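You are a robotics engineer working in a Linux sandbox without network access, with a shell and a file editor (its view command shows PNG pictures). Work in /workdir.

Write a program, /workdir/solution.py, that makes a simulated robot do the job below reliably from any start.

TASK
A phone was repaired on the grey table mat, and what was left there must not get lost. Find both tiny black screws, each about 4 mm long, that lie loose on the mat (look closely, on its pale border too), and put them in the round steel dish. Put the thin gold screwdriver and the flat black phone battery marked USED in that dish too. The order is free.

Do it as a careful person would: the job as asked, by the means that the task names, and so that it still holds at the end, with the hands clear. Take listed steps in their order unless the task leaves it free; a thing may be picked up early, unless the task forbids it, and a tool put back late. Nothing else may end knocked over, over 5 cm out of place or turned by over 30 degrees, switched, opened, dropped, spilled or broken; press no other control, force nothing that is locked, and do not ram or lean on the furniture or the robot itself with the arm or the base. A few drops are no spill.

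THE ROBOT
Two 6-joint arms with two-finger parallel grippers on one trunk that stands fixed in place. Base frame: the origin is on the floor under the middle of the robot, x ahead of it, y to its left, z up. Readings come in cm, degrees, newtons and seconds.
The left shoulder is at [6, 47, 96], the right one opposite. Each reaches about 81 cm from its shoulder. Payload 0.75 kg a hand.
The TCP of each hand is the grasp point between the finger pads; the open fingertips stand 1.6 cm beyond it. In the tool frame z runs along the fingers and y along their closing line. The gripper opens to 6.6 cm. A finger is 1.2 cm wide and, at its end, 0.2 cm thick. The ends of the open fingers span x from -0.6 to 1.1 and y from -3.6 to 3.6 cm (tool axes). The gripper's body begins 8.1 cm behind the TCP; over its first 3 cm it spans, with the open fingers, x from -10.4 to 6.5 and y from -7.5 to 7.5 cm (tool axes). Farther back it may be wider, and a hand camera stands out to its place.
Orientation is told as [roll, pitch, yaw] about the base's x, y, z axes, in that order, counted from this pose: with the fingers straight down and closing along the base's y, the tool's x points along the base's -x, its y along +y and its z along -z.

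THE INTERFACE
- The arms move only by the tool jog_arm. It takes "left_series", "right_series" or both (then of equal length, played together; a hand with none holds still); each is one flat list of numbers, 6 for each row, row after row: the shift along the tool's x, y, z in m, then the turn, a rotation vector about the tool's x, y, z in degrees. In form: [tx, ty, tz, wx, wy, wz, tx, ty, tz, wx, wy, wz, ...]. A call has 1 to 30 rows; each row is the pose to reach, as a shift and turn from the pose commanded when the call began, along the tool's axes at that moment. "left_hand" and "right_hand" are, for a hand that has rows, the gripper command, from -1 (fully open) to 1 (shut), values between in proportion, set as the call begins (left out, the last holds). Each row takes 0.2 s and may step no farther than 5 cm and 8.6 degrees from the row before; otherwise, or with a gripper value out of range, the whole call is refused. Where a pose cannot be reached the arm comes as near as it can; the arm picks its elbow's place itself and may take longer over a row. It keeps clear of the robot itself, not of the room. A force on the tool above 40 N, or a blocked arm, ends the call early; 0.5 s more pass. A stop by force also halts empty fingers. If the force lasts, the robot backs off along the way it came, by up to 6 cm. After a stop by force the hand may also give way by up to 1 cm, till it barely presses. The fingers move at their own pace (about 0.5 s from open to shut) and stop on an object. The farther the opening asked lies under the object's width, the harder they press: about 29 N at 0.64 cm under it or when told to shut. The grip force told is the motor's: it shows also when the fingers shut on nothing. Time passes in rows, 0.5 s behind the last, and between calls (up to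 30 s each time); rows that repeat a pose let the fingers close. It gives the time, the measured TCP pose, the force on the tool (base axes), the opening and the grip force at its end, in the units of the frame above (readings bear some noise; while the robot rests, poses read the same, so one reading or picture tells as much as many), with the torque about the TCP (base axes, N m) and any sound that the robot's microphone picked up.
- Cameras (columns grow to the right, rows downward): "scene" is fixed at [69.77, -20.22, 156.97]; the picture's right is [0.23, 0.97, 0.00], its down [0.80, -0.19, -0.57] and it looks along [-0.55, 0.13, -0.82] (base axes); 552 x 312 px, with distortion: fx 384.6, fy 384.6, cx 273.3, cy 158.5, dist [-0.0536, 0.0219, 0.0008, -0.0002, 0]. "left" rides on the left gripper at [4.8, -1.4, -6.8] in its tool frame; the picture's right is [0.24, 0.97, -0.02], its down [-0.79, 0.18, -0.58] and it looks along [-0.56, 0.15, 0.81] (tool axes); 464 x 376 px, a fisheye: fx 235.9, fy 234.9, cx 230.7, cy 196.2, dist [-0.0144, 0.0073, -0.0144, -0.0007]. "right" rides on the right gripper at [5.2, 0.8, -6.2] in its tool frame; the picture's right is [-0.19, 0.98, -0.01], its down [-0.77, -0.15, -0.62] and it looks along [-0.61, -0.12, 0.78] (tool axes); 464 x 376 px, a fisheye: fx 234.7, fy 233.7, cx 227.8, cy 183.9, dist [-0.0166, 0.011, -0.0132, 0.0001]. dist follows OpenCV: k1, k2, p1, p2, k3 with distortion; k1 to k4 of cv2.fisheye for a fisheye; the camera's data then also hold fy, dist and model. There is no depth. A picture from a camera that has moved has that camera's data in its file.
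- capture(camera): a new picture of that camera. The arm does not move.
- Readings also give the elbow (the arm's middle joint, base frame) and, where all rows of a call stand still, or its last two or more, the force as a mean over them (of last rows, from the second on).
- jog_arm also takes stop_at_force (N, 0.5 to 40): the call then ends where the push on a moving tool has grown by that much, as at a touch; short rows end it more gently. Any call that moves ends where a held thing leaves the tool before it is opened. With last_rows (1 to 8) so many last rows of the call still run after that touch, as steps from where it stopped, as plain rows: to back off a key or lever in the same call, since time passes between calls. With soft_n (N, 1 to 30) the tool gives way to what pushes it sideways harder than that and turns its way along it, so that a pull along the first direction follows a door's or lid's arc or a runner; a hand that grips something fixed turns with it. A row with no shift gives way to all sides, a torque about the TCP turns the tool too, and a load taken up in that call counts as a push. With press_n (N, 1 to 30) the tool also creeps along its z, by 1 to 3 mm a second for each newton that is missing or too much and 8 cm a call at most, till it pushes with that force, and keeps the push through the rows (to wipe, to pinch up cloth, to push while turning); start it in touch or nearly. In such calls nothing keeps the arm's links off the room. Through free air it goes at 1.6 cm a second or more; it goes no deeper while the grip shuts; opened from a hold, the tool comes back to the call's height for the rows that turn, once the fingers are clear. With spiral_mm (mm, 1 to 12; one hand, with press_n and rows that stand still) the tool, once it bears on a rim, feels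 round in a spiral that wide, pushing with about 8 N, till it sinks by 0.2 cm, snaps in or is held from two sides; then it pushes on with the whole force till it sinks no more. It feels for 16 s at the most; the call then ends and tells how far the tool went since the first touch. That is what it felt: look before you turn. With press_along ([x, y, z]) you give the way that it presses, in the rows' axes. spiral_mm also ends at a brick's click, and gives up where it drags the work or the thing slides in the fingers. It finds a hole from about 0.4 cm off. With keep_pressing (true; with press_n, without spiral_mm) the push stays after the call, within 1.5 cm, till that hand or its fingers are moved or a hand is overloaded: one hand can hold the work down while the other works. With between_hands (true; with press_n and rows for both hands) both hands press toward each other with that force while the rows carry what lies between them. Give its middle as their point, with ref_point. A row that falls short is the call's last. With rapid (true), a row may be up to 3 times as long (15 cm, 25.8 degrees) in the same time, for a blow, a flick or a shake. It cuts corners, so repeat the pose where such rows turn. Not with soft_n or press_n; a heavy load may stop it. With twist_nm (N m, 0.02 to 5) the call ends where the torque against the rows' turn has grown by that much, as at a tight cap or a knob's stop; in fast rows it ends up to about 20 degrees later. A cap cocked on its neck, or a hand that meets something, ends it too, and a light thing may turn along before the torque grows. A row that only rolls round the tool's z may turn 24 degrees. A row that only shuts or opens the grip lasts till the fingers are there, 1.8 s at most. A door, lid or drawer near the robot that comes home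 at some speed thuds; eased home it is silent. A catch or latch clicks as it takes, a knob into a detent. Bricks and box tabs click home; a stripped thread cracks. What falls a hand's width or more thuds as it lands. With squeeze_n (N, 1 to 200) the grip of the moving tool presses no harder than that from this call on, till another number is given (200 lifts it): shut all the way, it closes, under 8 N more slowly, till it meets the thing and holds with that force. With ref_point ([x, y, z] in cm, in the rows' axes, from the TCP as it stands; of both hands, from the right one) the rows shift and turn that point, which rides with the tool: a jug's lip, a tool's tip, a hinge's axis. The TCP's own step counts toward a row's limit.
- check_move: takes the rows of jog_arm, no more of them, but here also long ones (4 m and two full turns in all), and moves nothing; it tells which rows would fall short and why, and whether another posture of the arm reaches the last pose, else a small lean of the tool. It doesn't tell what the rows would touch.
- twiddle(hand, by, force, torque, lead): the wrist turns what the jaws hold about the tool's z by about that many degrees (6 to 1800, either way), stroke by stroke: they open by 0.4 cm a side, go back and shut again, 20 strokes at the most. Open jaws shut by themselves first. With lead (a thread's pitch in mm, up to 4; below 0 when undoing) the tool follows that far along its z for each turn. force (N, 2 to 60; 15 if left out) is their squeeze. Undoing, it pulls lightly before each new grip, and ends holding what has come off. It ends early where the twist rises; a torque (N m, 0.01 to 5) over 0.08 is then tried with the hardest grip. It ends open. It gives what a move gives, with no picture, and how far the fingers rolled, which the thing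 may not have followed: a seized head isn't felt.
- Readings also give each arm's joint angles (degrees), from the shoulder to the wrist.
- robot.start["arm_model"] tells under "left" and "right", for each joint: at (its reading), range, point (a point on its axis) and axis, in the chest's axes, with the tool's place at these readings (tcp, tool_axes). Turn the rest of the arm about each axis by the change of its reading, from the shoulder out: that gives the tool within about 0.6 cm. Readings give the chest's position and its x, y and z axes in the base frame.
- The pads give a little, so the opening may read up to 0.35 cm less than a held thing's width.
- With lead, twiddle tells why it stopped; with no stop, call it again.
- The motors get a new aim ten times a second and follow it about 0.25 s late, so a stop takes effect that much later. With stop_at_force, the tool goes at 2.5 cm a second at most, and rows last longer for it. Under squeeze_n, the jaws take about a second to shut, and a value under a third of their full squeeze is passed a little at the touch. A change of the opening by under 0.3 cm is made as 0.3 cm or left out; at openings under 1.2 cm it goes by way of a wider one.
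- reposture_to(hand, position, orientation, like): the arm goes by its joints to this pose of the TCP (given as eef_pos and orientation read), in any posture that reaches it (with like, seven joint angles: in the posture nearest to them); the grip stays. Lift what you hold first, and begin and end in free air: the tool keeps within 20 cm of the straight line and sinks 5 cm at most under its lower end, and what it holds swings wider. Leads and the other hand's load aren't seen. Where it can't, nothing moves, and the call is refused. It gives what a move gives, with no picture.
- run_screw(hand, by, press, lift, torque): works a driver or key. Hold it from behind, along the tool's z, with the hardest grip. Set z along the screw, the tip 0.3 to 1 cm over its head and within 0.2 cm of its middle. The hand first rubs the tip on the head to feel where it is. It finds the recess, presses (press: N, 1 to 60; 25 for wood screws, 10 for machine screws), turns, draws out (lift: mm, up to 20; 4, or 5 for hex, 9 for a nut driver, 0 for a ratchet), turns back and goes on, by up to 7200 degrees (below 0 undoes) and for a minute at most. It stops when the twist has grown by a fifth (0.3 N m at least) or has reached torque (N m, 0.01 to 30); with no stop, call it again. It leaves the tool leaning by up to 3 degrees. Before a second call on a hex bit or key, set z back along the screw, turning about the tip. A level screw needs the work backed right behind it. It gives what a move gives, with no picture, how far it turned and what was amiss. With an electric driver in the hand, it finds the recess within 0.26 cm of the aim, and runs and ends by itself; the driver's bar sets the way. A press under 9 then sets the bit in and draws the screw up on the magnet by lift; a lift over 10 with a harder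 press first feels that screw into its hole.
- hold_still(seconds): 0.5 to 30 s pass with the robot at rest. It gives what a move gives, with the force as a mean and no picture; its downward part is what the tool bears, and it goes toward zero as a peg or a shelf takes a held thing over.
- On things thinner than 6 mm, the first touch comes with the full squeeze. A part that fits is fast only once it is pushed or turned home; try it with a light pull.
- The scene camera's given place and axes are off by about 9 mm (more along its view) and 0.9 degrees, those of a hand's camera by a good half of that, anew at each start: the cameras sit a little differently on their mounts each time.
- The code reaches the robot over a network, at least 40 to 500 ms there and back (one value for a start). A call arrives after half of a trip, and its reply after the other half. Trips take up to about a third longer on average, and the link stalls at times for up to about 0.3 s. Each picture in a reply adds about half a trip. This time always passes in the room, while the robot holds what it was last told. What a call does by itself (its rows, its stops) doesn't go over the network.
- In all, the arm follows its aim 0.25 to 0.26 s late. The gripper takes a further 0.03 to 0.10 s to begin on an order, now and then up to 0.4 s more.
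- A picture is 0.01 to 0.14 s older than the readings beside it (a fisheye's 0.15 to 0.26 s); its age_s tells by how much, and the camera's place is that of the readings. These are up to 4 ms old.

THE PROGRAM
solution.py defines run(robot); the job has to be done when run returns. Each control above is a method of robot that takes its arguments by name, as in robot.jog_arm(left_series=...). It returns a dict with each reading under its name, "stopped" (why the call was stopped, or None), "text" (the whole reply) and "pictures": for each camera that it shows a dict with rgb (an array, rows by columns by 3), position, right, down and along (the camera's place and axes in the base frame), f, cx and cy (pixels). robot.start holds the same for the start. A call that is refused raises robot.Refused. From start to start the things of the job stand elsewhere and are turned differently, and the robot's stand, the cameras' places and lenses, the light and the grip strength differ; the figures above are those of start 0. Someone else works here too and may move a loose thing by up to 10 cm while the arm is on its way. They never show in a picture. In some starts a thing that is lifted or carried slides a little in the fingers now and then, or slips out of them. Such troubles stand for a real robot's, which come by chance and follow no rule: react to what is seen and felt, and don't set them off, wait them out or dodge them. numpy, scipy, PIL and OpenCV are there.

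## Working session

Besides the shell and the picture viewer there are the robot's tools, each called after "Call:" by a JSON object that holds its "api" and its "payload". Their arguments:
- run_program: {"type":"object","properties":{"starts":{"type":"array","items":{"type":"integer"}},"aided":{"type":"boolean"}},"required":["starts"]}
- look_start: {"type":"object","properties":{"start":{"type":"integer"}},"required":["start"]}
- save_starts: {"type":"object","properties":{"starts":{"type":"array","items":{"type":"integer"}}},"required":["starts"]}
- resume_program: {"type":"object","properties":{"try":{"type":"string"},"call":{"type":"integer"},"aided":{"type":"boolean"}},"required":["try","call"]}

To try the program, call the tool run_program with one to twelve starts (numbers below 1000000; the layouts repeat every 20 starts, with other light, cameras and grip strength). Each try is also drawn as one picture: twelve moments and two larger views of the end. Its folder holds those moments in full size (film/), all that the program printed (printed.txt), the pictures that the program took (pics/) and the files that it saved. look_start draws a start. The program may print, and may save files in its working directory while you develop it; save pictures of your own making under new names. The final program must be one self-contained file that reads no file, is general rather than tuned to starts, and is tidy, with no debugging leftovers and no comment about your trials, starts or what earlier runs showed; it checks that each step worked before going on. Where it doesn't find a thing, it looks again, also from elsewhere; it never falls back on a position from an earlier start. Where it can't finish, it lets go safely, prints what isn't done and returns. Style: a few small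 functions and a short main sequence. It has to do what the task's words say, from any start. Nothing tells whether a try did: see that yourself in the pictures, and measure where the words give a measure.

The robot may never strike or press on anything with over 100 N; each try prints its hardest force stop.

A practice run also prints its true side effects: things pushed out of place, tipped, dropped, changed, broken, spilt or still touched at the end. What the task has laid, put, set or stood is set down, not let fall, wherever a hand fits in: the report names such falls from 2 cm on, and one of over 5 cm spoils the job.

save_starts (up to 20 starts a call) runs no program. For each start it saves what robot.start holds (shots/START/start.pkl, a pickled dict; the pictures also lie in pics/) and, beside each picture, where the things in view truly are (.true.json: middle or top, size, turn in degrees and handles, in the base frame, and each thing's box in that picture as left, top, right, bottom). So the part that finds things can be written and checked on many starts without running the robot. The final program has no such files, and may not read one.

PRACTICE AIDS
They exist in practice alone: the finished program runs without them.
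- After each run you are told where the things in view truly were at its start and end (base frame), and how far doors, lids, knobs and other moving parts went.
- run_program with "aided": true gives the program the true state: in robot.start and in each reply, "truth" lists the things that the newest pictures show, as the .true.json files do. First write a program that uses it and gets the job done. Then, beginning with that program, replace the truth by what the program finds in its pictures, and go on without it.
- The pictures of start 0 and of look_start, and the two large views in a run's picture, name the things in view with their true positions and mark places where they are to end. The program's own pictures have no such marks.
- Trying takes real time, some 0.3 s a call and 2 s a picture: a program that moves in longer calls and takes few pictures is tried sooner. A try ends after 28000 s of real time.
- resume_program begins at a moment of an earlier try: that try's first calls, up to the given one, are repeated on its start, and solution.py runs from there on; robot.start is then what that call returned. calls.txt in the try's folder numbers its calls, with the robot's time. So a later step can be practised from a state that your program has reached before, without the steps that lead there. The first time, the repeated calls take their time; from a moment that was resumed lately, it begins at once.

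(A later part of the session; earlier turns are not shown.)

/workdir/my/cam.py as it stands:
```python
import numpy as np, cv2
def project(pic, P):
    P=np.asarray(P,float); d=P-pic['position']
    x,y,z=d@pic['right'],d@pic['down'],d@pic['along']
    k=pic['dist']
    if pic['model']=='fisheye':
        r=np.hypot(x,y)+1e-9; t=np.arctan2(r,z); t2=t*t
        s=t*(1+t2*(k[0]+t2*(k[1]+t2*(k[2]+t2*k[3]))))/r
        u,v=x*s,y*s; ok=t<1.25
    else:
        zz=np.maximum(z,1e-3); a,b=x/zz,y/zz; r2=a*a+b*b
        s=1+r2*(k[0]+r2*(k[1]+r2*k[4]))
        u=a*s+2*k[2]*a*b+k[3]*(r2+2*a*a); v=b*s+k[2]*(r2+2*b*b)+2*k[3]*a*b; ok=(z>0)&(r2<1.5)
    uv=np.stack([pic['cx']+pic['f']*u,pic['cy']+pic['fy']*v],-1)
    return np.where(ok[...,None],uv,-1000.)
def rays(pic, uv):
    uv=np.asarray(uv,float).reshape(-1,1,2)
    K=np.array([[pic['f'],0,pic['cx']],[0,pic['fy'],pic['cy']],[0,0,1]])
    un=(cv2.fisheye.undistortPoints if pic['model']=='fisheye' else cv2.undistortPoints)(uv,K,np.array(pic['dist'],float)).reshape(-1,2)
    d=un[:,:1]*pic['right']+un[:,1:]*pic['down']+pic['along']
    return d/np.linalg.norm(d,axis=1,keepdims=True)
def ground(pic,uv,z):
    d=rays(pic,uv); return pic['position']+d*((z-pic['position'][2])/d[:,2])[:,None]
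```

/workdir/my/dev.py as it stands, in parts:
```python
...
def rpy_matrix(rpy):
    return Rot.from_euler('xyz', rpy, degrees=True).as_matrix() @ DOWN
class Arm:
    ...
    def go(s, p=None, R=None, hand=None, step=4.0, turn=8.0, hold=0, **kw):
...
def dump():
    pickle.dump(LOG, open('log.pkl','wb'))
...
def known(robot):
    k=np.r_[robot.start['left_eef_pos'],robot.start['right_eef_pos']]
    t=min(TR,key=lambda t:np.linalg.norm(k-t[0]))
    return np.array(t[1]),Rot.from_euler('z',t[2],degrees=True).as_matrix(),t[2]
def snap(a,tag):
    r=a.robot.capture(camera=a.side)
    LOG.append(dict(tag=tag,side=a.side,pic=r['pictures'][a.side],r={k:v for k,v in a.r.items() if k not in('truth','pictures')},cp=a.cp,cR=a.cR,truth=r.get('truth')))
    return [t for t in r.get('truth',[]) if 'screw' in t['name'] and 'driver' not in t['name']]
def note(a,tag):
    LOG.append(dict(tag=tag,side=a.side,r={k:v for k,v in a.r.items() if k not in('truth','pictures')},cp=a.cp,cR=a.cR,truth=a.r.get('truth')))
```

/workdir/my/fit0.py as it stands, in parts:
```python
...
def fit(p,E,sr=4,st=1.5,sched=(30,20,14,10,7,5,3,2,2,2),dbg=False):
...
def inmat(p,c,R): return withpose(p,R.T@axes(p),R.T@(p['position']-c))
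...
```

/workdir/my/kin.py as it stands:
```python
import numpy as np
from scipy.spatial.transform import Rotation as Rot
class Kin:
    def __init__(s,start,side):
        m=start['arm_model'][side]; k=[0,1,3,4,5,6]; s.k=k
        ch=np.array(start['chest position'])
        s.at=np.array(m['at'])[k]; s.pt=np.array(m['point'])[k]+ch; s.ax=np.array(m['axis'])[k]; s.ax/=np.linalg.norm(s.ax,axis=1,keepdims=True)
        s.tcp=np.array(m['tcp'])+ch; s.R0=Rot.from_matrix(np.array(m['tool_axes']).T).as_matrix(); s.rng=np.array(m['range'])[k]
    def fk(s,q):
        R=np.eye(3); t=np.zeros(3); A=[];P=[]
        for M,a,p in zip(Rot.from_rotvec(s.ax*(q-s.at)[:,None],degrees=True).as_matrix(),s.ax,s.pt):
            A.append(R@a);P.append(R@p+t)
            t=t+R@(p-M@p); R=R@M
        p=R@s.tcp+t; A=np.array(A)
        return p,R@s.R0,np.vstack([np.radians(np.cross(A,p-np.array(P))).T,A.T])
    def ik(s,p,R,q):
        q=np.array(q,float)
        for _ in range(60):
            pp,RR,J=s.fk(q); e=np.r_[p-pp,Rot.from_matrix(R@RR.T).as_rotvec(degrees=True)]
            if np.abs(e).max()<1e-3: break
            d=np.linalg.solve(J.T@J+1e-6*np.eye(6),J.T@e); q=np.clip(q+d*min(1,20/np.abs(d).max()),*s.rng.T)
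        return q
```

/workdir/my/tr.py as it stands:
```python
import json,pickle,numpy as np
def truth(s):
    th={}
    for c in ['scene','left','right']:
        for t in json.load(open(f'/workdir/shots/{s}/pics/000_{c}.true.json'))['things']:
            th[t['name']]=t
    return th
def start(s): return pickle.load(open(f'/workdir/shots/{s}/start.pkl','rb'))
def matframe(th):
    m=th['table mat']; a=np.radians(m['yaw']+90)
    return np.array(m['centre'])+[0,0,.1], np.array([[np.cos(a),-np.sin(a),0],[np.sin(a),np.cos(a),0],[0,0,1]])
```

Call:
{"api": "run_program", "payload": {"starts": [1,2,3,4,5,6,7,8,9,12,13,16], "aided": true}}

```text
start 1: the program ran to its end; ended at 50 s after 46 calls; force stops 0; side effects: none; picture: runs/005_start1/film.png
truly, at the start (base frame, cm): steel parts dish middle [36.3, 1.0, 79.0], turned 40.0 degrees; precision screwdriver middle [34.7, 17.1, 77.4], turned 128.0 degrees; used phone battery middle [33.9, -13.4, 77.2], turned 161.0 degrees; table mat middle [44.1, 4.8, 76.9], turned -92.0 degrees; red glasses middle [43.4, 25.8, 78.8], turned -61.0 degrees; red glasses left arm middle [43.9, 25.6, 77.6], turned to -0.0 degrees (shut 0.0, open 84.0); red glasses right arm middle [43.7, 26.4, 77.4], turned to -0.0 degrees (shut 0.0, open 84.0); black glasses middle [50.7, 24.0, 78.8], turned -48.0 degrees; green phone middle [55.6, 1.2, 77.5], turned 176.0 degrees; black glasses left arm middle [51.2, 23.9, 77.6], turned to -0.0 degrees (shut 0.0, open 84.0); black glasses right arm middle [50.8, 24.7, 77.5], turned to -0.0 degrees (shut 0.0, open 84.0); black pry stick middle [71.5, -4.6, 77.1], turned -85.0 degrees
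truly, at the end (base frame, cm): steel parts dish middle [36.3, 1.0, 79.0], turned 40.0 degrees; precision screwdriver middle [34.7, 17.1, 77.4], turned 128.0 degrees; used phone battery middle [33.9, -13.4, 77.2], turned 161.0 degrees; red glasses middle [43.4, 25.8, 78.8], turned -61.0 degrees; red glasses right arm middle [43.7, 26.4, 77.4], turned to -0.0 degrees (shut 0.0, open 84.0); red glasses left arm middle [43.9, 25.6, 77.6], turned to -0.0 degrees (shut 0.0, open 84.0); screwdriver swivel cap middle [39.0, 20.5, 77.4], turned to -0.0 degrees (shut 0.0, open 360.0); black glasses middle [50.7, 24.0, 78.8], turned -48.0 degrees; black glasses right arm middle [50.8, 24.7, 77.5], turned to -0.0 degrees (shut 0.0, open 84.0); black glasses left arm middle [51.2, 23.9, 77.6], turned to -0.0 degrees (shut 0.0, open 84.0); glasses case lid middle [68.8, 42.5, 80.1], turned to -0.0 degrees (shut 0.0, open 95.0)
truly, parts that move: red glasses left arm turns from 0 (shut) to 84 (open) degrees: -0 at the start, -0 to -0 on the way, -0 at the end; red glasses right arm turns from 0 (shut) to 84 (open) degrees: -0 at the start, -0 to -0 on the way, -0 at the end; black glasses left arm turns from 0 (shut) to 84 (open) degrees: -0 at the start, -0 to -0 on the way, -0 at the end; black glasses right arm turns from 0 (shut) to 84 (open) degrees: -0 at the start, -0 to -0 on the way, -0 at the end; glasses case lid turns from 0 (shut) to 95 (open) degrees: -0 at the start, -0 to -0 on the way, -0 at the end; screwdriver swivel cap turns from 0 (shut) to 360 (open) degrees: -0 at the start, -0 to -0 on the way, -0 at the end; phone power button slides from 0 (shut) to 1 (open) mm: -0 at the start, -0 to -0 on the way, -0 at the end; phone volume rocker turns from 0 (shut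) to 3 (open) degrees: 0 at the start, 0 to 0 on the way, 0 at the end
tiny screw (33.6, -21.8, 77.2) [ -9.6 -27.    0.2] [0.3, 0.3, 0.4] 0 -17.0 [77.0, 77.4]
tiny screw (28.7, -13.9, 77.2) [-14.7 -19.2   0.2] [0.3, 0.3, 0.4] 0 -124.0 [77.0, 77.4]

start 2: the program ran to its end; ended at 52 s after 40 calls; force stops 0; side effects: none; picture: runs/005_start2/film.png
truly, at the start (base frame, cm): steel parts dish middle [44.9, -9.3, 79.3], turned 141.0 degrees; precision screwdriver middle [38.5, 12.8, 77.4], turned -57.0 degrees; used phone battery middle [34.2, -24.6, 77.2], turned 88.0 degrees; screwdriver swivel cap middle [33.9, 9.9, 77.4], turned to -0.0 degrees (shut 0.0, open 360.0); table mat middle [49.4, 1.5, 76.9], turned -95.0 degrees; red glasses middle [49.7, 22.5, 78.9], turned -64.0 degrees; red glasses left arm middle [50.1, 22.2, 77.6], turned to -0.0 degrees (shut 0.0, open 84.0); red glasses right arm middle [50.0, 23.1, 77.5], turned to -0.0 degrees (shut 0.0, open 84.0); black glasses middle [56.8, 20.3, 78.9], turned -51.0 degrees; black glasses left arm middle [57.4, 20.2, 77.6], turned to -0.0 degrees (shut 0.0, open 84.0); black glasses right arm middle [57.0, 21.0, 77.5], turned to -0.0 degrees (shut 0.0, open 84.0); green phone middle [60.7, -2.6, 77.5], turned 173.0 degrees
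truly, at the end (base frame, cm): steel parts dish middle [44.9, -9.3, 79.3], turned 141.0 degrees; precision screwdriver middle [38.5, 12.8, 77.4], turned -57.0 degrees; used phone battery middle [34.2, -24.6, 77.2], turned 88.0 degrees; red glasses middle [49.7, 22.5, 78.9], turned -64.0 degrees; red glasses right arm middle [50.0, 23.1, 77.5], turned to -0.0 degrees (shut 0.0, open 84.0); red glasses left arm middle [50.1, 22.2, 77.6], turned to -0.0 degrees (shut 0.0, open 84.0); black glasses middle [56.8, 20.3, 78.9], turned -51.0 degrees; screwdriver swivel cap middle [33.9, 9.9, 77.4], turned to -0.0 degrees (shut 0.0, open 360.0); black glasses right arm middle [57.0, 21.0, 77.5], turned to -0.0 degrees (shut 0.0, open 84.0); black glasses left arm middle [57.4, 20.2, 77.6], turned to -0.0 degrees (shut 0.0, open 84.0)
truly, parts that move: screwdriver swivel cap turns from 0 (shut) to 360 (open) degrees: -0 at the start, -0 to -0 on the way, -0 at the end; red glasses left arm turns from 0 (shut) to 84 (open) degrees: -0 at the start, -0 to -0 on the way, -0 at the end; red glasses right arm turns from 0 (shut) to 84 (open) degrees: -0 at the start, -0 to -0 on the way, -0 at the end; black glasses left arm turns from 0 (shut) to 84 (open) degrees: -0 at the start, -0 to -0 on the way, -0 at the end; black glasses right arm turns from 0 (shut) to 84 (open) degrees: -0 at the start, -0 to -0 on the way, -0 at the end; glasses case lid turns from 0 (shut) to 95 (open) degrees: -0 at the start, -0 to -0 on the way, -0 at the end; phone power button slides from 0 (shut) to 1 (open) mm: -0 at the start, -0 to -0 on the way, -0 at the end; phone volume rocker turns from 0 (shut) to 3 (open) degrees: 0 at the start, 0 to 0 on the way, 0 at the end
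tiny screw (32.7, 0.3, 77.2) [-16.5  -2.7   0.2] [0.3, 0.3, 0.4] 0 29.0 [77.0, 77.4]
tiny screw (39.5, -23.2, 77.2) [ -7.7 -25.5   0.2] [0.3, 0.3, 0.4] 0 -135.0 [77.0, 77.4]

start 3: the program ran to its end; ended at 50 s after 48 calls; force stops 0; side effects: none; picture: runs/005_start3/film.png
truly, at the start (base frame, cm): steel parts dish middle [38.4, 3.4, 78.8], turned 93.0 degrees; precision screwdriver middle [30.5, 21.4, 77.0], turned 10.0 degrees; used phone battery middle [43.8, -10.5, 76.8], turned -6.0 degrees; table mat middle [41.0, 12.4, 76.5], turned -89.0 degrees; green phone middle [52.7, 9.5, 77.1], turned 179.0 degrees; red glasses middle [39.2, 33.4, 78.4], turned -58.0 degrees; red glasses left arm middle [39.6, 33.2, 77.2], turned to -0.0 degrees (shut 0.0, open 84.0); black glasses middle [46.5, 31.9, 78.5], turned -45.0 degrees; red glasses right arm middle [39.3, 34.0, 77.1], turned to -0.0 degrees (shut 0.0, open 84.0); black glasses left arm middle [47.1, 32.0, 77.2], turned to -0.0 degrees (shut 0.0, open 84.0); black glasses right arm middle [46.6, 32.7, 77.1], turned to -0.0 degrees (shut 0.0, open 84.0)
truly, at the end (base frame, cm): steel parts dish middle [38.4, 3.4, 78.8], turned 93.0 degrees; precision screwdriver middle [30.5, 21.4, 77.0], turned 10.0 degrees; used phone battery middle [43.8, -10.5, 76.8], turned -6.0 degrees; red glasses middle [39.2, 33.4, 78.4], turned -58.0 degrees; red glasses right arm middle [39.3, 34.0, 77.1], turned to -0.0 degrees (shut 0.0, open 84.0); red glasses left arm middle [39.6, 33.2, 77.2], turned to -0.0 degrees (shut 0.0, open 84.0); black glasses middle [46.5, 31.9, 78.5], turned -45.0 degrees; black glasses right arm middle [46.6, 32.7, 77.1], turned to -0.0 degrees (shut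 0.0, open 84.0); black glasses left arm middle [47.1, 32.0, 77.2], turned to -0.0 degrees (shut 0.0, open 84.0); screwdriver swivel cap middle [31.5, 16.0, 77.0], turned to -0.0 degrees (shut 0.0, open 360.0); table mat middle [41.0, 12.4, 76.5], turned -89.0 degrees; glasses case lid middle [63.5, 51.5, 79.7], turned to -0.0 degrees (shut 0.0, open 95.0); glasses case middle [63.6, 51.5, 77.4], turned -89.0 degrees
truly, parts that move: red glasses left arm turns from 0 (shut) to 84 (open) degrees: -0 at the start, -0 to -0 on the way, -0 at the end; red glasses right arm turns from 0 (shut) to 84 (open) degrees: -0 at the start, -0 to -0 on the way, -0 at the end; black glasses left arm turns from 0 (shut) to 84 (open) degrees: -0 at the start, -0 to -0 on the way, -0 at the end; black glasses right arm turns from 0 (shut) to 84 (open) degrees: -0 at the start, -0 to -0 on the way, -0 at the end; glasses case lid turns from 0 (shut) to 95 (open) degrees: -0 at the start, -0 to -0 on the way, -0 at the end; phone power button slides from 0 (shut) to 1 (open) mm: -0 at the start, -0 to -0 on the way, -0 at the end; screwdriver swivel cap turns from 0 (shut) to 360 (open) degrees: -0 at the start, -0 to -0 on the way, -0 at the end; phone volume rocker turns from 0 (shut) to 3 (open) degrees: -0 at the start, -0 to -0 on the way, -0 at the end
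tiny screw (33.0, -12.5, 76.8) [ -8.4 -24.8   0.2] [0.3, 0.3, 0.4] 0 139.0 [76.6, 77.0]
tiny screw (31.3, -7.5, 76.8) [-10.  -19.7   0.2] [0.3, 0.3, 0.4] 0 35.0 [76.6, 77.0]

start 4: the program ran to its end; ended at 48 s after 44 calls; force stops 0; side effects: none; picture: runs/005_start4/film.png
truly, at the start (base frame, cm): steel parts dish middle [41.9, 3.0, 79.6], turned 165.0 degrees; precision screwdriver middle [36.7, 18.9, 77.9], turned -57.0 degrees; used phone battery middle [46.4, -13.7, 77.7], turned -167.0 degrees; screwdriver swivel cap middle [32.1, 16.0, 77.9], turned to -0.0 degrees (shut 0.0, open 360.0); table mat middle [46.1, 9.4, 77.4], turned -86.0 degrees; red glasses middle [43.3, 30.2, 79.3], turned -55.0 degrees; red glasses left arm middle [43.8, 30.0, 78.1], turned to -0.0 degrees (shut 0.0, open 84.0); green phone middle [57.9, 7.0, 78.0], turned -179.0 degrees; red glasses right arm middle [43.5, 30.8, 77.9], turned to -0.0 degrees (shut 0.0, open 84.0); black glasses middle [50.7, 29.1, 79.4], turned -42.0 degrees; black glasses left arm middle [51.3, 29.1, 78.1], turned to -0.0 degrees (shut 0.0, open 84.0); black glasses right arm middle [50.8, 29.9, 78.0], turned to -0.0 degrees (shut 0.0, open 84.0)
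truly, at the end (base frame, cm): steel parts dish middle [41.9, 3.0, 79.6], turned 165.0 degrees; precision screwdriver middle [36.7, 18.9, 77.9], turned -57.0 degrees; used phone battery middle [46.4, -13.7, 77.7], turned -167.0 degrees; red glasses middle [43.3, 30.2, 79.3], turned -55.0 degrees; red glasses right arm middle [43.5, 30.8, 77.9], turned to -0.0 degrees (shut 0.0, open 84.0); red glasses left arm middle [43.8, 30.0, 78.1], turned to -0.0 degrees (shut 0.0, open 84.0); black glasses middle [50.7, 29.1, 79.4], turned -42.0 degrees; black glasses right arm middle [50.8, 29.9, 78.0], turned to -0.0 degrees (shut 0.0, open 84.0); black glasses left arm middle [51.3, 29.1, 78.1], turned to -0.0 degrees (shut 0.0, open 84.0); screwdriver swivel cap middle [32.1, 16.0, 77.9], turned to -0.0 degrees (shut 0.0, open 360.0); glasses case lid middle [66.9, 49.4, 80.5], turned to -0.0 degrees (shut 0.0, open 95.0); table mat middle [46.1, 9.4, 77.4], turned -86.0 degrees
truly, parts that move: screwdriver swivel cap turns from 0 (shut) to 360 (open) degrees: -0 at the start, -0 to -0 on the way, -0 at the end; red glasses left arm turns from 0 (shut) to 84 (open) degrees: -0 at the start, -0 to -0 on the way, -0 at the end; red glasses right arm turns from 0 (shut) to 84 (open) degrees: -0 at the start, -0 to -0 on the way, -0 at the end; black glasses left arm turns from 0 (shut) to 84 (open) degrees: -0 at the start, -0 to -0 on the way, -0 at the end; black glasses right arm turns from 0 (shut) to 84 (open) degrees: -0 at the start, -0 to -0 on the way, -0 at the end; glasses case lid turns from 0 (shut) to 95 (open) degrees: -0 at the start, -0 to -0 on the way, -0 at the end; phone volume rocker turns from 0 (shut) to 3 (open) degrees: -0 at the start, -0 to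 -0 on the way, -0 at the end; phone power button slides from 0 (shut) to 1 (open) mm: -0 at the start, -0 to -0 on the way, -0 at the end
tiny screw (34.3, -7.2, 77.7) [-12.9 -15.7   0.2] [0.3, 0.3, 0.3] 0 36.0 [77.5, 77.9]
tiny screw (32.7, -11.0, 77.7) [-14.8 -19.4   0.2] [0.3, 0.3, 0.3] 0 -2.0 [77.5, 77.9]

start 5: the program ran to its end; ended at 58 s after 44 calls; force stops 0; side effects: none; picture: runs/005_start5/film.png
truly, at the start (base frame, cm): steel parts dish middle [41.4, 4.3, 79.8], turned 167.0 degrees; precision screwdriver middle [33.8, 19.4, 78.2], turned -14.0 degrees; used phone battery middle [41.4, -9.7, 77.9], turned 148.0 degrees; screwdriver swivel cap middle [32.4, 14.1, 78.2], turned to -0.0 degrees (shut 0.0, open 360.0); table mat middle [46.2, 7.6, 77.6], turned -93.0 degrees; red glasses middle [45.7, 28.6, 79.5], turned -62.0 degrees; red glasses left arm middle [46.1, 28.4, 78.3], turned to -0.0 degrees (shut 0.0, open 84.0); red glasses right arm middle [45.9, 29.2, 78.2], turned to -0.0 degrees (shut 0.0, open 84.0); black glasses middle [52.9, 26.7, 79.6], turned -49.0 degrees; black glasses left arm middle [53.5, 26.6, 78.4], turned to -0.0 degrees (shut 0.0, open 84.0); black glasses right arm middle [53.1, 27.4, 78.2], turned to -0.0 degrees (shut 0.0, open 84.0); green phone middle [57.6, 3.9, 78.2], turned 175.0 degrees
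truly, at the end (base frame, cm): steel parts dish middle [41.4, 4.3, 79.8], turned 167.0 degrees; tiny screw middle [32.8, -11.4, 77.9], turned -41.0 degrees; precision screwdriver middle [33.8, 19.4, 78.2], turned -14.0 degrees; used phone battery middle [41.4, -9.7, 77.9], turned 148.0 degrees; red glasses middle [45.7, 28.6, 79.5], turned -62.0 degrees; red glasses right arm middle [45.9, 29.2, 78.2], turned to -0.0 degrees (shut 0.0, open 84.0); red glasses left arm middle [46.1, 28.4, 78.3], turned to -0.0 degrees (shut 0.0, open 84.0); black glasses middle [52.9, 26.7, 79.6], turned -49.0 degrees; black glasses right arm middle [53.1, 27.4, 78.2], turned to -0.0 degrees (shut 0.0, open 84.0); black glasses left arm middle [53.5, 26.6, 78.4], turned to -0.0 degrees (shut 0.0, open 84.0); screwdriver swivel cap middle [32.4, 14.1, 78.2], turned to -0.0 degrees (shut 0.0, open 360.0); table mat middle [46.2, 7.6, 77.6], turned -93.0 degrees
truly, parts that move: screwdriver swivel cap turns from 0 (shut) to 360 (open) degrees: -0 at the start, -0 to -0 on the way, -0 at the end; red glasses left arm turns from 0 (shut) to 84 (open) degrees: -0 at the start, -0 to -0 on the way, -0 at the end; red glasses right arm turns from 0 (shut) to 84 (open) degrees: -0 at the start, -0 to -0 on the way, -0 at the end; black glasses left arm turns from 0 (shut) to 84 (open) degrees: -0 at the start, -0 to -0 on the way, -0 at the end; black glasses right arm turns from 0 (shut) to 84 (open) degrees: -0 at the start, -0 to -0 on the way, -0 at the end; phone power button slides from 0 (shut) to 1 (open) mm: -0 at the start, -0 to -0 on the way, -0 at the end; phone volume rocker turns from 0 (shut) to 3 (open) degrees: -0 at the start, -0 to -0 on the way, -0 at the end; glasses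 case lid turns from 0 (shut) to 95 (open) degrees: -0 at the start, -0 to -0 on the way, -0 at the end
tiny screw (28.7, 6.1, 77.9) [-17.4  -2.4   0.2] [0.3, 0.3, 0.3] 0 -5.0 [77.7, 78.1]
tiny screw (32.8, -11.4, 77.9) [-12.4 -19.7   0.2] [0.3, 0.3, 0.3] 0 -41.0 [77.7, 78.1]

start 6: the program ran to its end; ended at 39 s after 30 calls; force stops 0; side effects: none; picture: runs/005_start6/film.png
truly, at the start (base frame, cm): steel parts dish middle [44.6, 9.3, 79.1], turned -87.0 degrees; precision screwdriver middle [36.9, 20.2, 77.5], turned -145.0 degrees; used phone battery middle [36.6, -15.6, 77.2], turned 97.0 degrees; red glasses middle [46.1, 30.1, 78.9], turned -53.0 degrees; table mat middle [49.9, 9.5, 77.0], turned -83.0 degrees; red glasses left arm middle [46.6, 30.0, 77.7], turned to -0.0 degrees (shut 0.0, open 84.0); red glasses right arm middle [46.3, 30.8, 77.5], turned to -0.0 degrees (shut 0.0, open 84.0); black glasses middle [53.5, 29.4, 79.0], turned -39.0 degrees; black glasses left arm middle [54.1, 29.5, 77.7], turned to -0.0 degrees (shut 0.0, open 84.0); black glasses right arm middle [53.6, 30.2, 77.5], turned to -0.0 degrees (shut 0.0, open 84.0); green phone middle [61.8, 7.6, 77.6], turned -176.0 degrees
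truly, at the end (base frame, cm): steel parts dish middle [44.6, 9.3, 79.1], turned -87.0 degrees; precision screwdriver middle [36.9, 20.2, 77.5], turned -145.0 degrees; used phone battery middle [36.6, -15.6, 77.2], turned 97.0 degrees; red glasses middle [46.1, 30.1, 78.9], turned -53.0 degrees; screwdriver swivel cap middle [33.8, 24.7, 77.5], turned to -0.0 degrees (shut 0.0, open 360.0); red glasses right arm middle [46.3, 30.8, 77.5], turned to -0.0 degrees (shut 0.0, open 84.0); red glasses left arm middle [46.6, 30.0, 77.7], turned to -0.0 degrees (shut 0.0, open 84.0); black glasses middle [53.5, 29.4, 79.0], turned -39.0 degrees; black glasses right arm middle [53.6, 30.2, 77.5], turned to -0.0 degrees (shut 0.0, open 84.0); black glasses left arm middle [54.1, 29.5, 77.7], turned to -0.0 degrees (shut 0.0, open 84.0); table mat middle [49.9, 9.5, 77.0], turned -83.0 degrees
truly, parts that move: red glasses left arm turns from 0 (shut) to 84 (open) degrees: -0 at the start, -0 to -0 on the way, -0 at the end; red glasses right arm turns from 0 (shut) to 84 (open) degrees: -0 at the start, -0 to -0 on the way, -0 at the end; black glasses left arm turns from 0 (shut) to 84 (open) degrees: -0 at the start, -0 to -0 on the way, -0 at the end; black glasses right arm turns from 0 (shut) to 84 (open) degrees: -0 at the start, -0 to -0 on the way, -0 at the end; glasses case lid turns from 0 (shut) to 95 (open) degrees: -0 at the start, -0 to -0 on the way, -0 at the end; screwdriver swivel cap turns from 0 (shut) to 360 (open) degrees: -0 at the start, -0 to -0 on the way, -0 at the end

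start 7: the program ran to its end; ended at 43 s after 35 calls; force stops 0; side effects: none; picture: runs/005_start7/film.png
truly, at the start (base frame, cm): steel parts dish middle [42.6, -1.5, 78.8], turned 140.0 degrees; precision screwdriver middle [42.8, 15.4, 76.9], turned 61.0 degrees; used phone battery middle [50.7, -20.7, 76.7], turned 92.0 degrees; screwdriver swivel cap middle [47.6, 12.8, 76.9], turned to 0.0 degrees (shut 0.0, open 360.0); table mat middle [52.7, 1.2, 76.4], turned -94.0 degrees; red glasses middle [52.8, 22.2, 78.4], turned -63.0 degrees; red glasses left arm middle [53.3, 22.0, 77.1], turned to -0.0 degrees (shut 0.0, open 84.0); red glasses right arm middle [53.1, 22.8, 77.0], turned to -0.0 degrees (shut 0.0, open 84.0); black glasses middle [60.0, 20.1, 78.4], turned -50.0 degrees; black glasses left arm middle [60.6, 20.0, 77.1], turned to -0.0 degrees (shut 0.0, open 84.0); black glasses right arm middle [60.2, 20.8, 77.0], turned to -0.0 degrees (shut 0.0, open 84.0); green phone middle [64.0, -2.9, 77.0], turned 174.0 degrees
truly, at the end (base frame, cm): steel parts dish middle [42.6, -1.5, 78.8], turned 140.0 degrees; precision screwdriver middle [42.8, 15.4, 76.9], turned 61.0 degrees; used phone battery middle [50.7, -20.7, 76.7], turned 92.0 degrees; red glasses middle [52.8, 22.2, 78.4], turned -63.0 degrees; red glasses right arm middle [53.1, 22.8, 77.0], turned to -0.0 degrees (shut 0.0, open 84.0); red glasses left arm middle [53.3, 22.0, 77.1], turned to -0.0 degrees (shut 0.0, open 84.0); screwdriver swivel cap middle [47.6, 12.8, 76.9], turned to 0.0 degrees (shut 0.0, open 360.0); black glasses middle [60.0, 20.1, 78.4], turned -50.0 degrees; black glasses right arm middle [60.2, 20.8, 77.0], turned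 to -0.0 degrees (shut 0.0, open 84.0); black glasses left arm middle [60.6, 20.0, 77.1], turned to -0.0 degrees (shut 0.0, open 84.0)
truly, parts that move: screwdriver swivel cap turns from 0 (shut) to 360 (open) degrees: 0 at the start, 0 to 0 on the way, 0 at the end; red glasses left arm turns from 0 (shut) to 84 (open) degrees: -0 at the start, -0 to -0 on the way, -0 at the end; red glasses right arm turns from 0 (shut) to 84 (open) degrees: -0 at the start, -0 to -0 on the way, -0 at the end; black glasses left arm turns from 0 (shut) to 84 (open) degrees: -0 at the start, -0 to -0 on the way, -0 at the end; black glasses right arm turns from 0 (shut) to 84 (open) degrees: -0 at the start, -0 to -0 on the way, -0 at the end; glasses case lid turns from 0 (shut) to 95 (open) degrees: -0 at the start, -0 to -0 on the way, -0 at the end; phone power button slides from 0 (shut) to 1 (open) mm: -0 at the start, -0 to -0 on the way, -0 at the end; phone volume rocker turns from 0 (shut) to 3 (open) degrees: -0 at the start, -0 to -0 on the way, -0 at the end
tiny screw (48.5, -15.4, 76.7) [ -3.  -16.9   0.2] [0.3, 0.3, 0.4] 0 124.0 [76.5, 76.9]
tiny screw (42.0, -15.1, 76.7) [ -9.5 -17.    0.2] [0.3, 0.3, 0.4] 0 -16.0 [76.5, 76.9]

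start 8: the program ran to its end; ended at 49 s after 44 calls; force stops 0; side effects: none; picture: runs/005_start8/film.png
truly, at the start (base frame, cm): steel parts dish middle [45.9, 3.0, 79.8], turned -176.0 degrees; precision screwdriver middle [35.5, 21.8, 78.2], turned 86.0 degrees; used phone battery middle [35.5, -15.7, 78.0], turned 11.0 degrees; red glasses middle [46.4, 31.6, 79.7], turned -58.0 degrees; red glasses left arm middle [46.9, 31.4, 78.4], turned to -0.0 degrees (shut 0.0, open 84.0); table mat middle [48.3, 10.7, 77.7], turned -89.0 degrees; red glasses right arm middle [46.6, 32.2, 78.3], turned to -0.0 degrees (shut 0.0, open 84.0); black glasses middle [53.7, 30.2, 79.7], turned -44.0 degrees; black glasses left arm middle [54.3, 30.2, 78.4], turned to -0.0 degrees (shut 0.0, open 84.0); black glasses right arm middle [53.9, 30.9, 78.3], turned to -0.0 degrees (shut 0.0, open 84.0); green phone middle [60.0, 7.8, 78.3], turned 179.0 degrees; white sim card middle [73.3, 17.6, 77.7], turned -62.0 degrees; new phone battery middle [75.6, 20.7, 77.8], turned -118.0 degrees
truly, at the end (base frame, cm): steel parts dish middle [45.9, 3.0, 79.8], turned -176.0 degrees; precision screwdriver middle [35.5, 21.8, 78.2], turned 86.0 degrees; used phone battery middle [35.5, -15.7, 78.0], turned 11.0 degrees; red glasses middle [46.4, 31.6, 79.7], turned -58.0 degrees; red glasses right arm middle [46.6, 32.2, 78.3], turned to -0.0 degrees (shut 0.0, open 84.0); red glasses left arm middle [46.9, 31.4, 78.4], turned to -0.0 degrees (shut 0.0, open 84.0); screwdriver swivel cap middle [41.0, 21.5, 78.2], turned to -0.0 degrees (shut 0.0, open 360.0); black glasses middle [53.7, 30.2, 79.7], turned -44.0 degrees; black glasses right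 arm middle [53.9, 30.9, 78.3], turned to -0.0 degrees (shut 0.0, open 84.0); black glasses left arm middle [54.3, 30.2, 78.4], turned to -0.0 degrees (shut 0.0, open 84.0); table mat middle [48.3, 10.7, 77.7], turned -89.0 degrees
truly, parts that move: red glasses left arm turns from 0 (shut) to 84 (open) degrees: -0 at the start, -0 to -0 on the way, -0 at the end; red glasses right arm turns from 0 (shut) to 84 (open) degrees: -0 at the start, -0 to -0 on the way, -0 at the end; black glasses left arm turns from 0 (shut) to 84 (open) degrees: -0 at the start, -0 to -0 on the way, -0 at the end; black glasses right arm turns from 0 (shut) to 84 (open) degrees: -0 at the start, -0 to -0 on the way, -0 at the end; screwdriver swivel cap turns from 0 (shut) to 360 (open) degrees: -0 at the start, -0 to -0 on the way, -0 at the end; phone power button slides from 0 (shut) to 1 (open) mm: -0 at the start, -0 to -0 on the way, -0 at the end; phone volume rocker turns from 0 (shut) to 3 (open) degrees: -0 at the start, -0 to -0 on the way, -0 at the end; glasses case lid turns from 0 (shut) to 95 (open) degrees: -0 at the start, -0 to -0 on the way, -0 at the end
tiny screw (40.3, -6.7, 78.0) [ -8.3 -17.3   0.2] [0.3, 0.3, 0.3] 0 -17.0 [77.8, 78.2]
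tiny screw (35.0, 0.2, 78.0) [-13.5 -10.3   0.2] [0.3, 0.3, 0.3] 0 180.0 [77.8, 78.2]

start 9: the program ran to its end; ended at 41 s after 39 calls; force stops 0; side effects: none; picture: runs/005_start9/film.png
truly, at the start (base frame, cm): steel parts dish middle [38.8, 2.0, 78.7], turned 94.0 degrees; precision screwdriver middle [35.7, 15.1, 77.0], turned -65.0 degrees; used phone battery middle [32.8, -18.6, 76.8], turned 137.0 degrees; screwdriver swivel cap middle [30.7, 12.9, 77.0], turned to -0.0 degrees (shut 0.0, open 360.0); table mat middle [44.9, 7.4, 76.5], turned -85.0 degrees; red glasses middle [41.7, 28.2, 78.5], turned -54.0 degrees; red glasses left arm middle [42.1, 28.0, 77.2], turned to -0.0 degrees (shut 0.0, open 84.0); green phone middle [56.7, 5.3, 77.1], turned -177.0 degrees; red glasses right arm middle [41.8, 28.8, 77.0], turned to -0.0 degrees (shut 0.0, open 84.0); black glasses middle [49.1, 27.3, 78.4], turned -41.0 degrees; black glasses left arm middle [49.6, 27.3, 77.2], turned to -0.0 degrees (shut 0.0, open 84.0); black glasses right arm middle [49.1, 28.0, 77.0], turned to -0.0 degrees (shut 0.0, open 84.0); yellow sim card middle [68.7, 12.5, 76.4], turned -96.0 degrees; black pry stick middle [70.1, -4.6, 76.7], turned -81.0 degrees
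truly, at the end (base frame, cm): steel parts dish middle [38.8, 2.0, 78.7], turned 94.0 degrees; precision screwdriver middle [35.7, 15.1, 77.0], turned -65.0 degrees; used phone battery middle [32.8, -18.6, 76.8], turned 137.0 degrees; red glasses middle [41.7, 28.2, 78.5], turned -54.0 degrees; red glasses right arm middle [41.8, 28.8, 77.0], turned to -0.0 degrees (shut 0.0, open 84.0); red glasses left arm middle [42.1, 28.0, 77.2], turned to -0.0 degrees (shut 0.0, open 84.0); black glasses middle [49.1, 27.3, 78.4], turned -41.0 degrees; black glasses right arm middle [49.1, 28.0, 77.0], turned to -0.0 degrees (shut 0.0, open 84.0); black glasses left arm middle [49.6, 27.3, 77.2], turned to -0.0 degrees (shut 0.0, open 84.0); screwdriver swivel cap middle [30.7, 12.9, 77.0], turned to -0.0 degrees (shut 0.0, open 360.0); glasses case lid middle [64.8, 47.9, 79.7], turned to -0.0 degrees (shut 0.0, open 95.0); glasses case middle [64.9, 47.9, 77.3], turned -85.0 degrees; table mat middle [44.9, 7.4, 76.5], turned -85.0 degrees
truly, parts that move: screwdriver swivel cap turns from 0 (shut) to 360 (open) degrees: -0 at the start, -0 to -0 on the way, -0 at the end; red glasses left arm turns from 0 (shut) to 84 (open) degrees: -0 at the start, -0 to -0 on the way, -0 at the end; red glasses right arm turns from 0 (shut) to 84 (open) degrees: -0 at the start, -0 to -0 on the way, -0 at the end; black glasses left arm turns from 0 (shut) to 84 (open) degrees: -0 at the start, -0 to -0 on the way, -0 at the end; black glasses right arm turns from 0 (shut) to 84 (open) degrees: -0 at the start, -0 to -0 on the way, -0 at the end; glasses case lid turns from 0 (shut) to 95 (open) degrees: -0 at the start, -0 to -0 on the way, -0 at the end; phone volume rocker turns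 from 0 (shut) to 3 (open) degrees: 0 at the start, 0 to 0 on the way, 0 at the end; phone power button slides from 0 (shut) to 1 (open) mm: -0 at the start, -0 to -0 on the way, -0 at the end
tiny screw (35.9, -11.6, 76.8) [-10.6 -18.1   0.2] [0.3, 0.3, 0.4] 0 65.0 [76.6, 77.0]

start 12: the program ran to its end; ended at 33 s after 35 calls; force stops 0; side effects: none; picture: runs/005_start12/film.png
truly, at the start (base frame, cm): steel parts dish middle [57.2, -49.9, 78.6], turned 59.0 degrees; precision screwdriver middle [62.6, -37.3, 76.9], turned 102.0 degrees; used phone battery middle [51.2, -64.0, 76.7], turned 154.0 degrees; table mat middle [63.9, -52.9, 76.4], turned -132.0 degrees
truly, at the end (base frame, cm): steel parts dish middle [57.2, -49.9, 78.6], turned 59.0 degrees; precision screwdriver middle [62.6, -37.3, 76.9], turned 102.0 degrees; used phone battery middle [51.2, -64.0, 76.7], turned 154.0 degrees; table mat middle [63.9, -52.9, 76.4], turned -132.0 degrees
truly, parts that move: red glasses left arm turns from 0 (shut) to 84 (open) degrees: -0 at the start, -0 to -0 on the way, -0 at the end; black glasses left arm turns from 0 (shut) to 84 (open) degrees: -0 at the start, -0 to -0 on the way, -0 at the end; black glasses right arm turns from 0 (shut) to 84 (open) degrees: -0 at the start, -0 to -0 on the way, -0 at the end; phone volume rocker turns from 0 (shut) to 3 (open) degrees: -0 at the start, -0 to -0 on the way, -0 at the end; phone power button slides from 0 (shut) to 1 (open) mm: -0 at the start, -0 to -0 on the way, -0 at the end; red glasses right arm turns from 0 (shut) to 84 (open) degrees: -0 at the start, -0 to -0 on the way, -0 at the end; screwdriver swivel cap turns from 0 (shut) to 360 (open)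 degrees: -0 at the start, -0 to -0 on the way, -0 at the end
tiny screw (36.7, -56.7, 76.7) [-17.7 -21.    0.2] [0.3, 0.3, 0.4] 0 -49.0 [76.5, 76.9]
tiny screw (38.8, -55.1, 76.7) [-17.2 -18.4   0.2] [0.3, 0.3, 0.4] 0 168.0 [76.5, 76.9]

start 13: the program ran to its end; ended at 61 s after 46 calls; force stops 0; side effects: none; picture: runs/005_start13/film.png
truly, at the start (base frame, cm): steel parts dish middle [42.0, -4.2, 78.9], turned -60.0 degrees; precision screwdriver middle [35.0, 11.6, 77.3], turned -176.0 degrees; used phone battery middle [28.2, -20.4, 77.1], turned -134.0 degrees; table mat middle [45.7, 1.9, 76.8], turned -92.0 degrees; red glasses middle [44.9, 22.9, 78.8], turned -61.0 degrees; red glasses left arm middle [45.4, 22.7, 77.5], turned to -0.0 degrees (shut 0.0, open 84.0); red glasses right arm middle [45.1, 23.5, 77.3], turned to -0.0 degrees (shut 0.0, open 84.0); black glasses middle [52.1, 21.2, 78.7], turned -47.0 degrees; black glasses left arm middle [52.7, 21.1, 77.5], turned to -0.0 degrees (shut 0.0, open 84.0); black glasses right arm middle [52.3, 21.9, 77.3], turned to -0.0 degrees (shut 0.0, open 84.0); green phone middle [57.2, -1.6, 77.4], turned 176.0 degrees
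truly, at the end (base frame, cm): steel parts dish middle [42.0, -4.2, 78.9], turned -60.0 degrees; precision screwdriver middle [35.0, 11.6, 77.3], turned -176.0 degrees; used phone battery middle [28.2, -20.4, 77.1], turned -134.0 degrees; red glasses middle [44.9, 22.9, 78.8], turned -61.0 degrees; red glasses right arm middle [45.1, 23.5, 77.3], turned to -0.0 degrees (shut 0.0, open 84.0); red glasses left arm middle [45.4, 22.7, 77.5], turned to -0.0 degrees (shut 0.0, open 84.0); screwdriver swivel cap middle [34.6, 17.0, 77.3], turned to -0.0 degrees (shut 0.0, open 360.0); black glasses middle [52.1, 21.2, 78.7], turned -47.0 degrees; black glasses right arm middle [52.3, 21.9, 77.3], turned to -0.0 degrees (shut 0.0, open 84.0); black glasses left arm middle [52.7, 21.1, 77.5], turned to -0.0 degrees (shut 0.0, open 84.0)
truly, parts that move: red glasses left arm turns from 0 (shut) to 84 (open) degrees: -0 at the start, -0 to -0 on the way, -0 at the end; red glasses right arm turns from 0 (shut) to 84 (open) degrees: -0 at the start, -0 to -0 on the way, -0 at the end; black glasses left arm turns from 0 (shut) to 84 (open) degrees: -0 at the start, -0 to -0 on the way, -0 at the end; black glasses right arm turns from 0 (shut) to 84 (open) degrees: -0 at the start, -0 to -0 on the way, -0 at the end; screwdriver swivel cap turns from 0 (shut) to 360 (open) degrees: -0 at the start, -0 to -0 on the way, -0 at the end; phone power button slides from 0 (shut) to 1 (open) mm: -0 at the start, -0 to -0 on the way, -0 at the end; phone volume rocker turns from 0 (shut) to 3 (open) degrees: -0 at the start, -0 to -0 on the way, -0 at the end; glasses case lid turns from 0 (shut) to 95 (open) degrees: -0 at the start, -0 to -0 on the way, -0 at the end
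tiny screw (29.1, -0.8, 77.1) [-16.5  -3.3   0.2] [0.3, 0.3, 0.4] 0 150.0 [76.9, 77.3]
tiny screw (38.6, -23.6, 77.1) [ -6.2 -25.7   0.2] [0.3, 0.3, 0.4] 0 165.0 [76.9, 77.3]

start 16: the program ran to its end; ended at 35 s after 37 calls; force stops 0; side effects: none; picture: runs/005_start16/film.png
truly, at the start (base frame, cm): steel parts dish middle [50.1, 54.9, 78.9], turned 53.0 degrees; precision screwdriver middle [40.7, 63.8, 77.0], turned 175.0 degrees; used phone battery middle [64.8, 51.7, 76.8], turned -31.0 degrees; table mat middle [56.1, 65.8, 76.5], turned -46.0 degrees; red glasses middle [40.4, 79.8, 78.5], turned -15.0 degrees; red glasses left arm middle [40.9, 79.9, 77.2], turned to -0.0 degrees (shut 0.0, open 84.0); red glasses right arm middle [40.1, 80.3, 77.1], turned to -0.0 degrees (shut 0.0, open 84.0)
truly, at the end (base frame, cm): steel parts dish middle [50.1, 54.9, 78.9], turned 53.0 degrees; precision screwdriver middle [40.7, 63.8, 77.0], turned 175.0 degrees; used phone battery middle [64.8, 51.7, 76.8], turned -31.0 degrees; table mat middle [56.1, 65.8, 76.5], turned -46.0 degrees; red glasses middle [40.4, 79.8, 78.5], turned -15.0 degrees; red glasses left arm middle [40.9, 79.9, 77.2], turned to -0.0 degrees (shut 0.0, open 84.0); red glasses right arm middle [40.1, 80.3, 77.1], turned to -0.0 degrees (shut 0.0, open 84.0)
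truly, parts that move: red glasses left arm turns from 0 (shut) to 84 (open) degrees: -0 at the start, -0 to -0 on the way, -0 at the end; red glasses right arm turns from 0 (shut) to 84 (open) degrees: -0 at the start, -0 to -0 on the way, -0 at the end; black glasses left arm turns from 0 (shut) to 84 (open) degrees: -0 at the start, -0 to -0 on the way, -0 at the end; black glasses right arm turns from 0 (shut) to 84 (open) degrees: -0 at the start, -0 to -0 on the way, -0 at the end; phone volume rocker turns from 0 (shut) to 3 (open) degrees: -0 at the start, -0 to -0 on the way, -0 at the end; screwdriver swivel cap turns from 0 (shut) to 360 (open) degrees: 0 at the start, 0 to 0 on the way, 0 at the end; phone power button slides from 0 (shut) to 1 (open) mm: -0 at the start, -0 to -0 on the way, -0 at the end; glasses case lid turns from 0 (shut) to 95 (open) degrees: -0 at the start, -0 to -0 on the way, -0 at the end
tiny screw (56.0, 45.6, 76.8) [-14.1 -14.5   0.2] [0.3, 0.3, 0.4] 0 95.0 [76.6, 77.0]
tiny screw (64.3, 35.1, 76.8) [-15.4 -27.8   0.2] [0.3, 0.3, 0.4] 0 -65.0 [76.6, 77.0]
```

```bash
cd /workdir/my; cat > t2.py <<'EOF'
from find0 import *
import glob
out={}
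tiles=[]
for s in [1,2,3,4,5,6,7,8,9,12,13,16]:
    L=pickle.load(open(f'../runs/005_start{s}/log.pkl','rb')); c,R=matframe(truth(s))
    S={tuple(t['centre']) for l in L for t in l['truth'] if t['name']=='tiny screw'}
    S=(np.array(list(S)).reshape(-1,3)-c)@R
    for l in L:
        q,sc,d=fit(inmat(l['pic'],c,R),E)
        if s in (3,): print(s,l['tag'],l['side'],((l['cp']-c)@R).round(0),d['n'],round(sc,2),d['x'].round(1),d['sd'].round(2))
        if l['tag']=='close':
            k=S[np.linalg.norm(S-(l['cp']-c)@R,axis=1).argmin()]
            uv=project(q,k)
            tiles.append(cv2.resize(cv2.getRectSubPix(q['rgb'],(31,31),tuple(np.round(uv).astype(float))),None,fx=4,fy=4,interpolation=cv2.INTER_CUBIC))
tiles+=[tiles[0]*0]*(-len(tiles)%12)
cv2.imwrite('a.png',np.vstack([np.hstack(tiles[i:i+12]) for i in range(0,len(tiles),12)])[:,:,::-1])
EOF
python3 t2.py
```

```text
3 survey left [ 4. -8.  9.] 45 0.16 [ 4.1  1.9  1.9  0.6  0.2 -1.4] [0.13 0.67 0.78 0.29 0.09 0.1 ]
3 survey left [-5. -8.  9.] 121 0.31 [ 1.8  4.3  1.8  1.3  0.4 -0.1] [0.17 0.24 0.08 0.1  0.05 0.09]
3 survey left [-14.  -8.   9.] 234 0.49 [ 2.   0.2  1.6  0.4  0.  -0.1] [0.06 0.07 0.04 0.01 0.04 0.03]
3 survey left [-14.   7.   9.] 195 0.51 [ 2.2  0.6  1.5  0.4 -0.1 -0.2] [0.14 0.09 0.07 0.01 0.06 0.05]
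3 survey left [-5.  7.  9.] 159 0.45 [ 2.1  0.9  1.5  0.3 -0.2 -0.1] [0.11 0.07 0.07 0.02 0.05 0.03]
3 survey left [4. 7. 9.] 143 0.5 [ 2.   1.1  1.9  0.1 -0.4 -0.2] [0.09 0.08 0.1  0.03 0.03 0.02]
3 survey left [13.  7.  9.] 57 0.29 [ 1.9 -1.4 -0.9 -1.6 -0.6  0. ] [0.18 0.27 0.15 0.12 0.05 0.06]
3 survey left [13. 22.  9.] 61 0.78 [ 1.1 -0.3  1.4 -0.  -0.3 -0.8] [1.44 2.88 0.71 0.91 0.51 1.12]
3 survey left [ 4. 22.  9.] 74 0.5 [ 0.9  1.5  1.7  0.3 -0.3 -0.2] [0.47 0.26 0.09 0.11 0.15 0.1 ]
3 survey left [-5. 22.  9.] 112 0.55 [ 1.2  1.3  1.6  0.3 -0.2 -0.2] [0.22 0.18 0.06 0.07 0.07 0.07]
3 survey left [-14.  22.   9.] 118 0.44 [ 2.1  1.6  1.6  0.5 -0.4  0.2] [0.39 0.32 0.12 0.04 0.16 0.2 ]
3 survey right [-14. -23.   9.] 159 0.44 [-1.9  1.8  3.2  0.6 -1.2  0.3] [0.35 0.39 0.1  0.05 0.15 0.27]
3 survey right [ -5. -23.   9.] 86 0.32 [-1.6  0.5  3.5 -0.1 -1.2 -0.3] [0.46 0.74 0.11 0.23 0.18 0.32]
3 survey right [  4. -23.   9.] 59 0.31 [ 0.1  1.2  3.7  0.  -1.5  0. ] [0.29 2.72 0.34 1.29 0.23 1.29]
3 close right [ -8. -25.   9.] 114 0.42 [-1.8  1.3  3.3  0.3 -1.  -0. ] [0.6  1.91 0.06 0.53 0.15 0.9 ]
3 close right [ -8. -25.   4.] 86 0.33 [ 1.5  0.   3.2  0.1 -1.9 -0.4] [0.21 0.71 0.06 0.16 0.04 0.33]
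3 close right [-10. -20.   9.] 163 0.45 [-1.7  1.9  3.3  0.6 -1.2  0.2] [0.27 0.27 0.06 0.07 0.12 0.14]
3 close right [-10. -20.   4.] 120 0.38 [-1.7  1.8  3.2  0.6 -1.2  0.3] [0.08 0.22 0.07 0.04 0.06 0.12]
```

View /workdir/my/a.png

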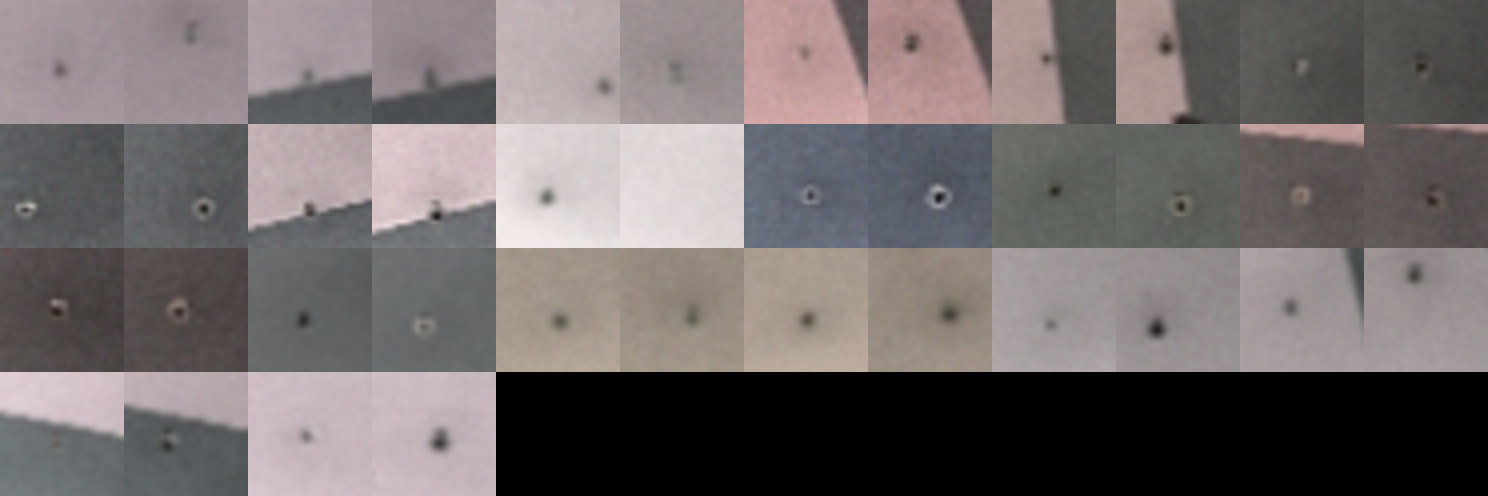

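```bash
cd /workdir
cat my/dev.py > solution.py; cat >> solution.py <<'EOF'
def run(robot):
    c,M,yaw=known(robot)
    rng=np.random.default_rng(1)
    a=Arm(robot,'right'); l=Arm(robot,'left')
    note(a,'start')
    l.go([*l.cp[:2],104]); l.go([30,42,106])
    for i in range(26):
        y=rng.uniform(-60,130); R=Rot.from_rotvec([*rng.uniform(-15,15,2),0],degrees=True).as_matrix()@rpy_matrix([0,0,y])
        p=c+M@[rng.uniform(-6,2)-9*np.cos(np.radians(y)),rng.uniform(-16,-6)-9*np.sin(np.radians(y)),rng.uniform(16,24)]
        p[0]=max(p[0],32)
        a.go(p,R,hold=1); snap(a,'calib')
    p=c+M@[7,-18,8]
    a.go([*p[:2],95],rpy_matrix([0,0,0])); a.go(p)
    for h in(-1,0,.5,.7,1):
        a.go(hand=h,hold=2); snap(a,'finger'); print(h,a.opening,a.r['right_finger_force'],end='; ')
    a.go(hand=.5)
    for i in range(30):
        a.go(p+rng.normal(0,.5,3),rpy_matrix(rng.normal(0,1,3))); note(a,'small')
    a.go(p+[0,0,2],rpy_matrix([0,0,0]))
    for z in np.arange(4.5,0,-.3):
        a.go([*p[:2],c[2]+z]); snap(a,'touch') if z>4.4 or z<.4 else note(a,'touch')
    a.go(p); note(a,'up')
    dump()
EOF
```

```text
(no output)
```

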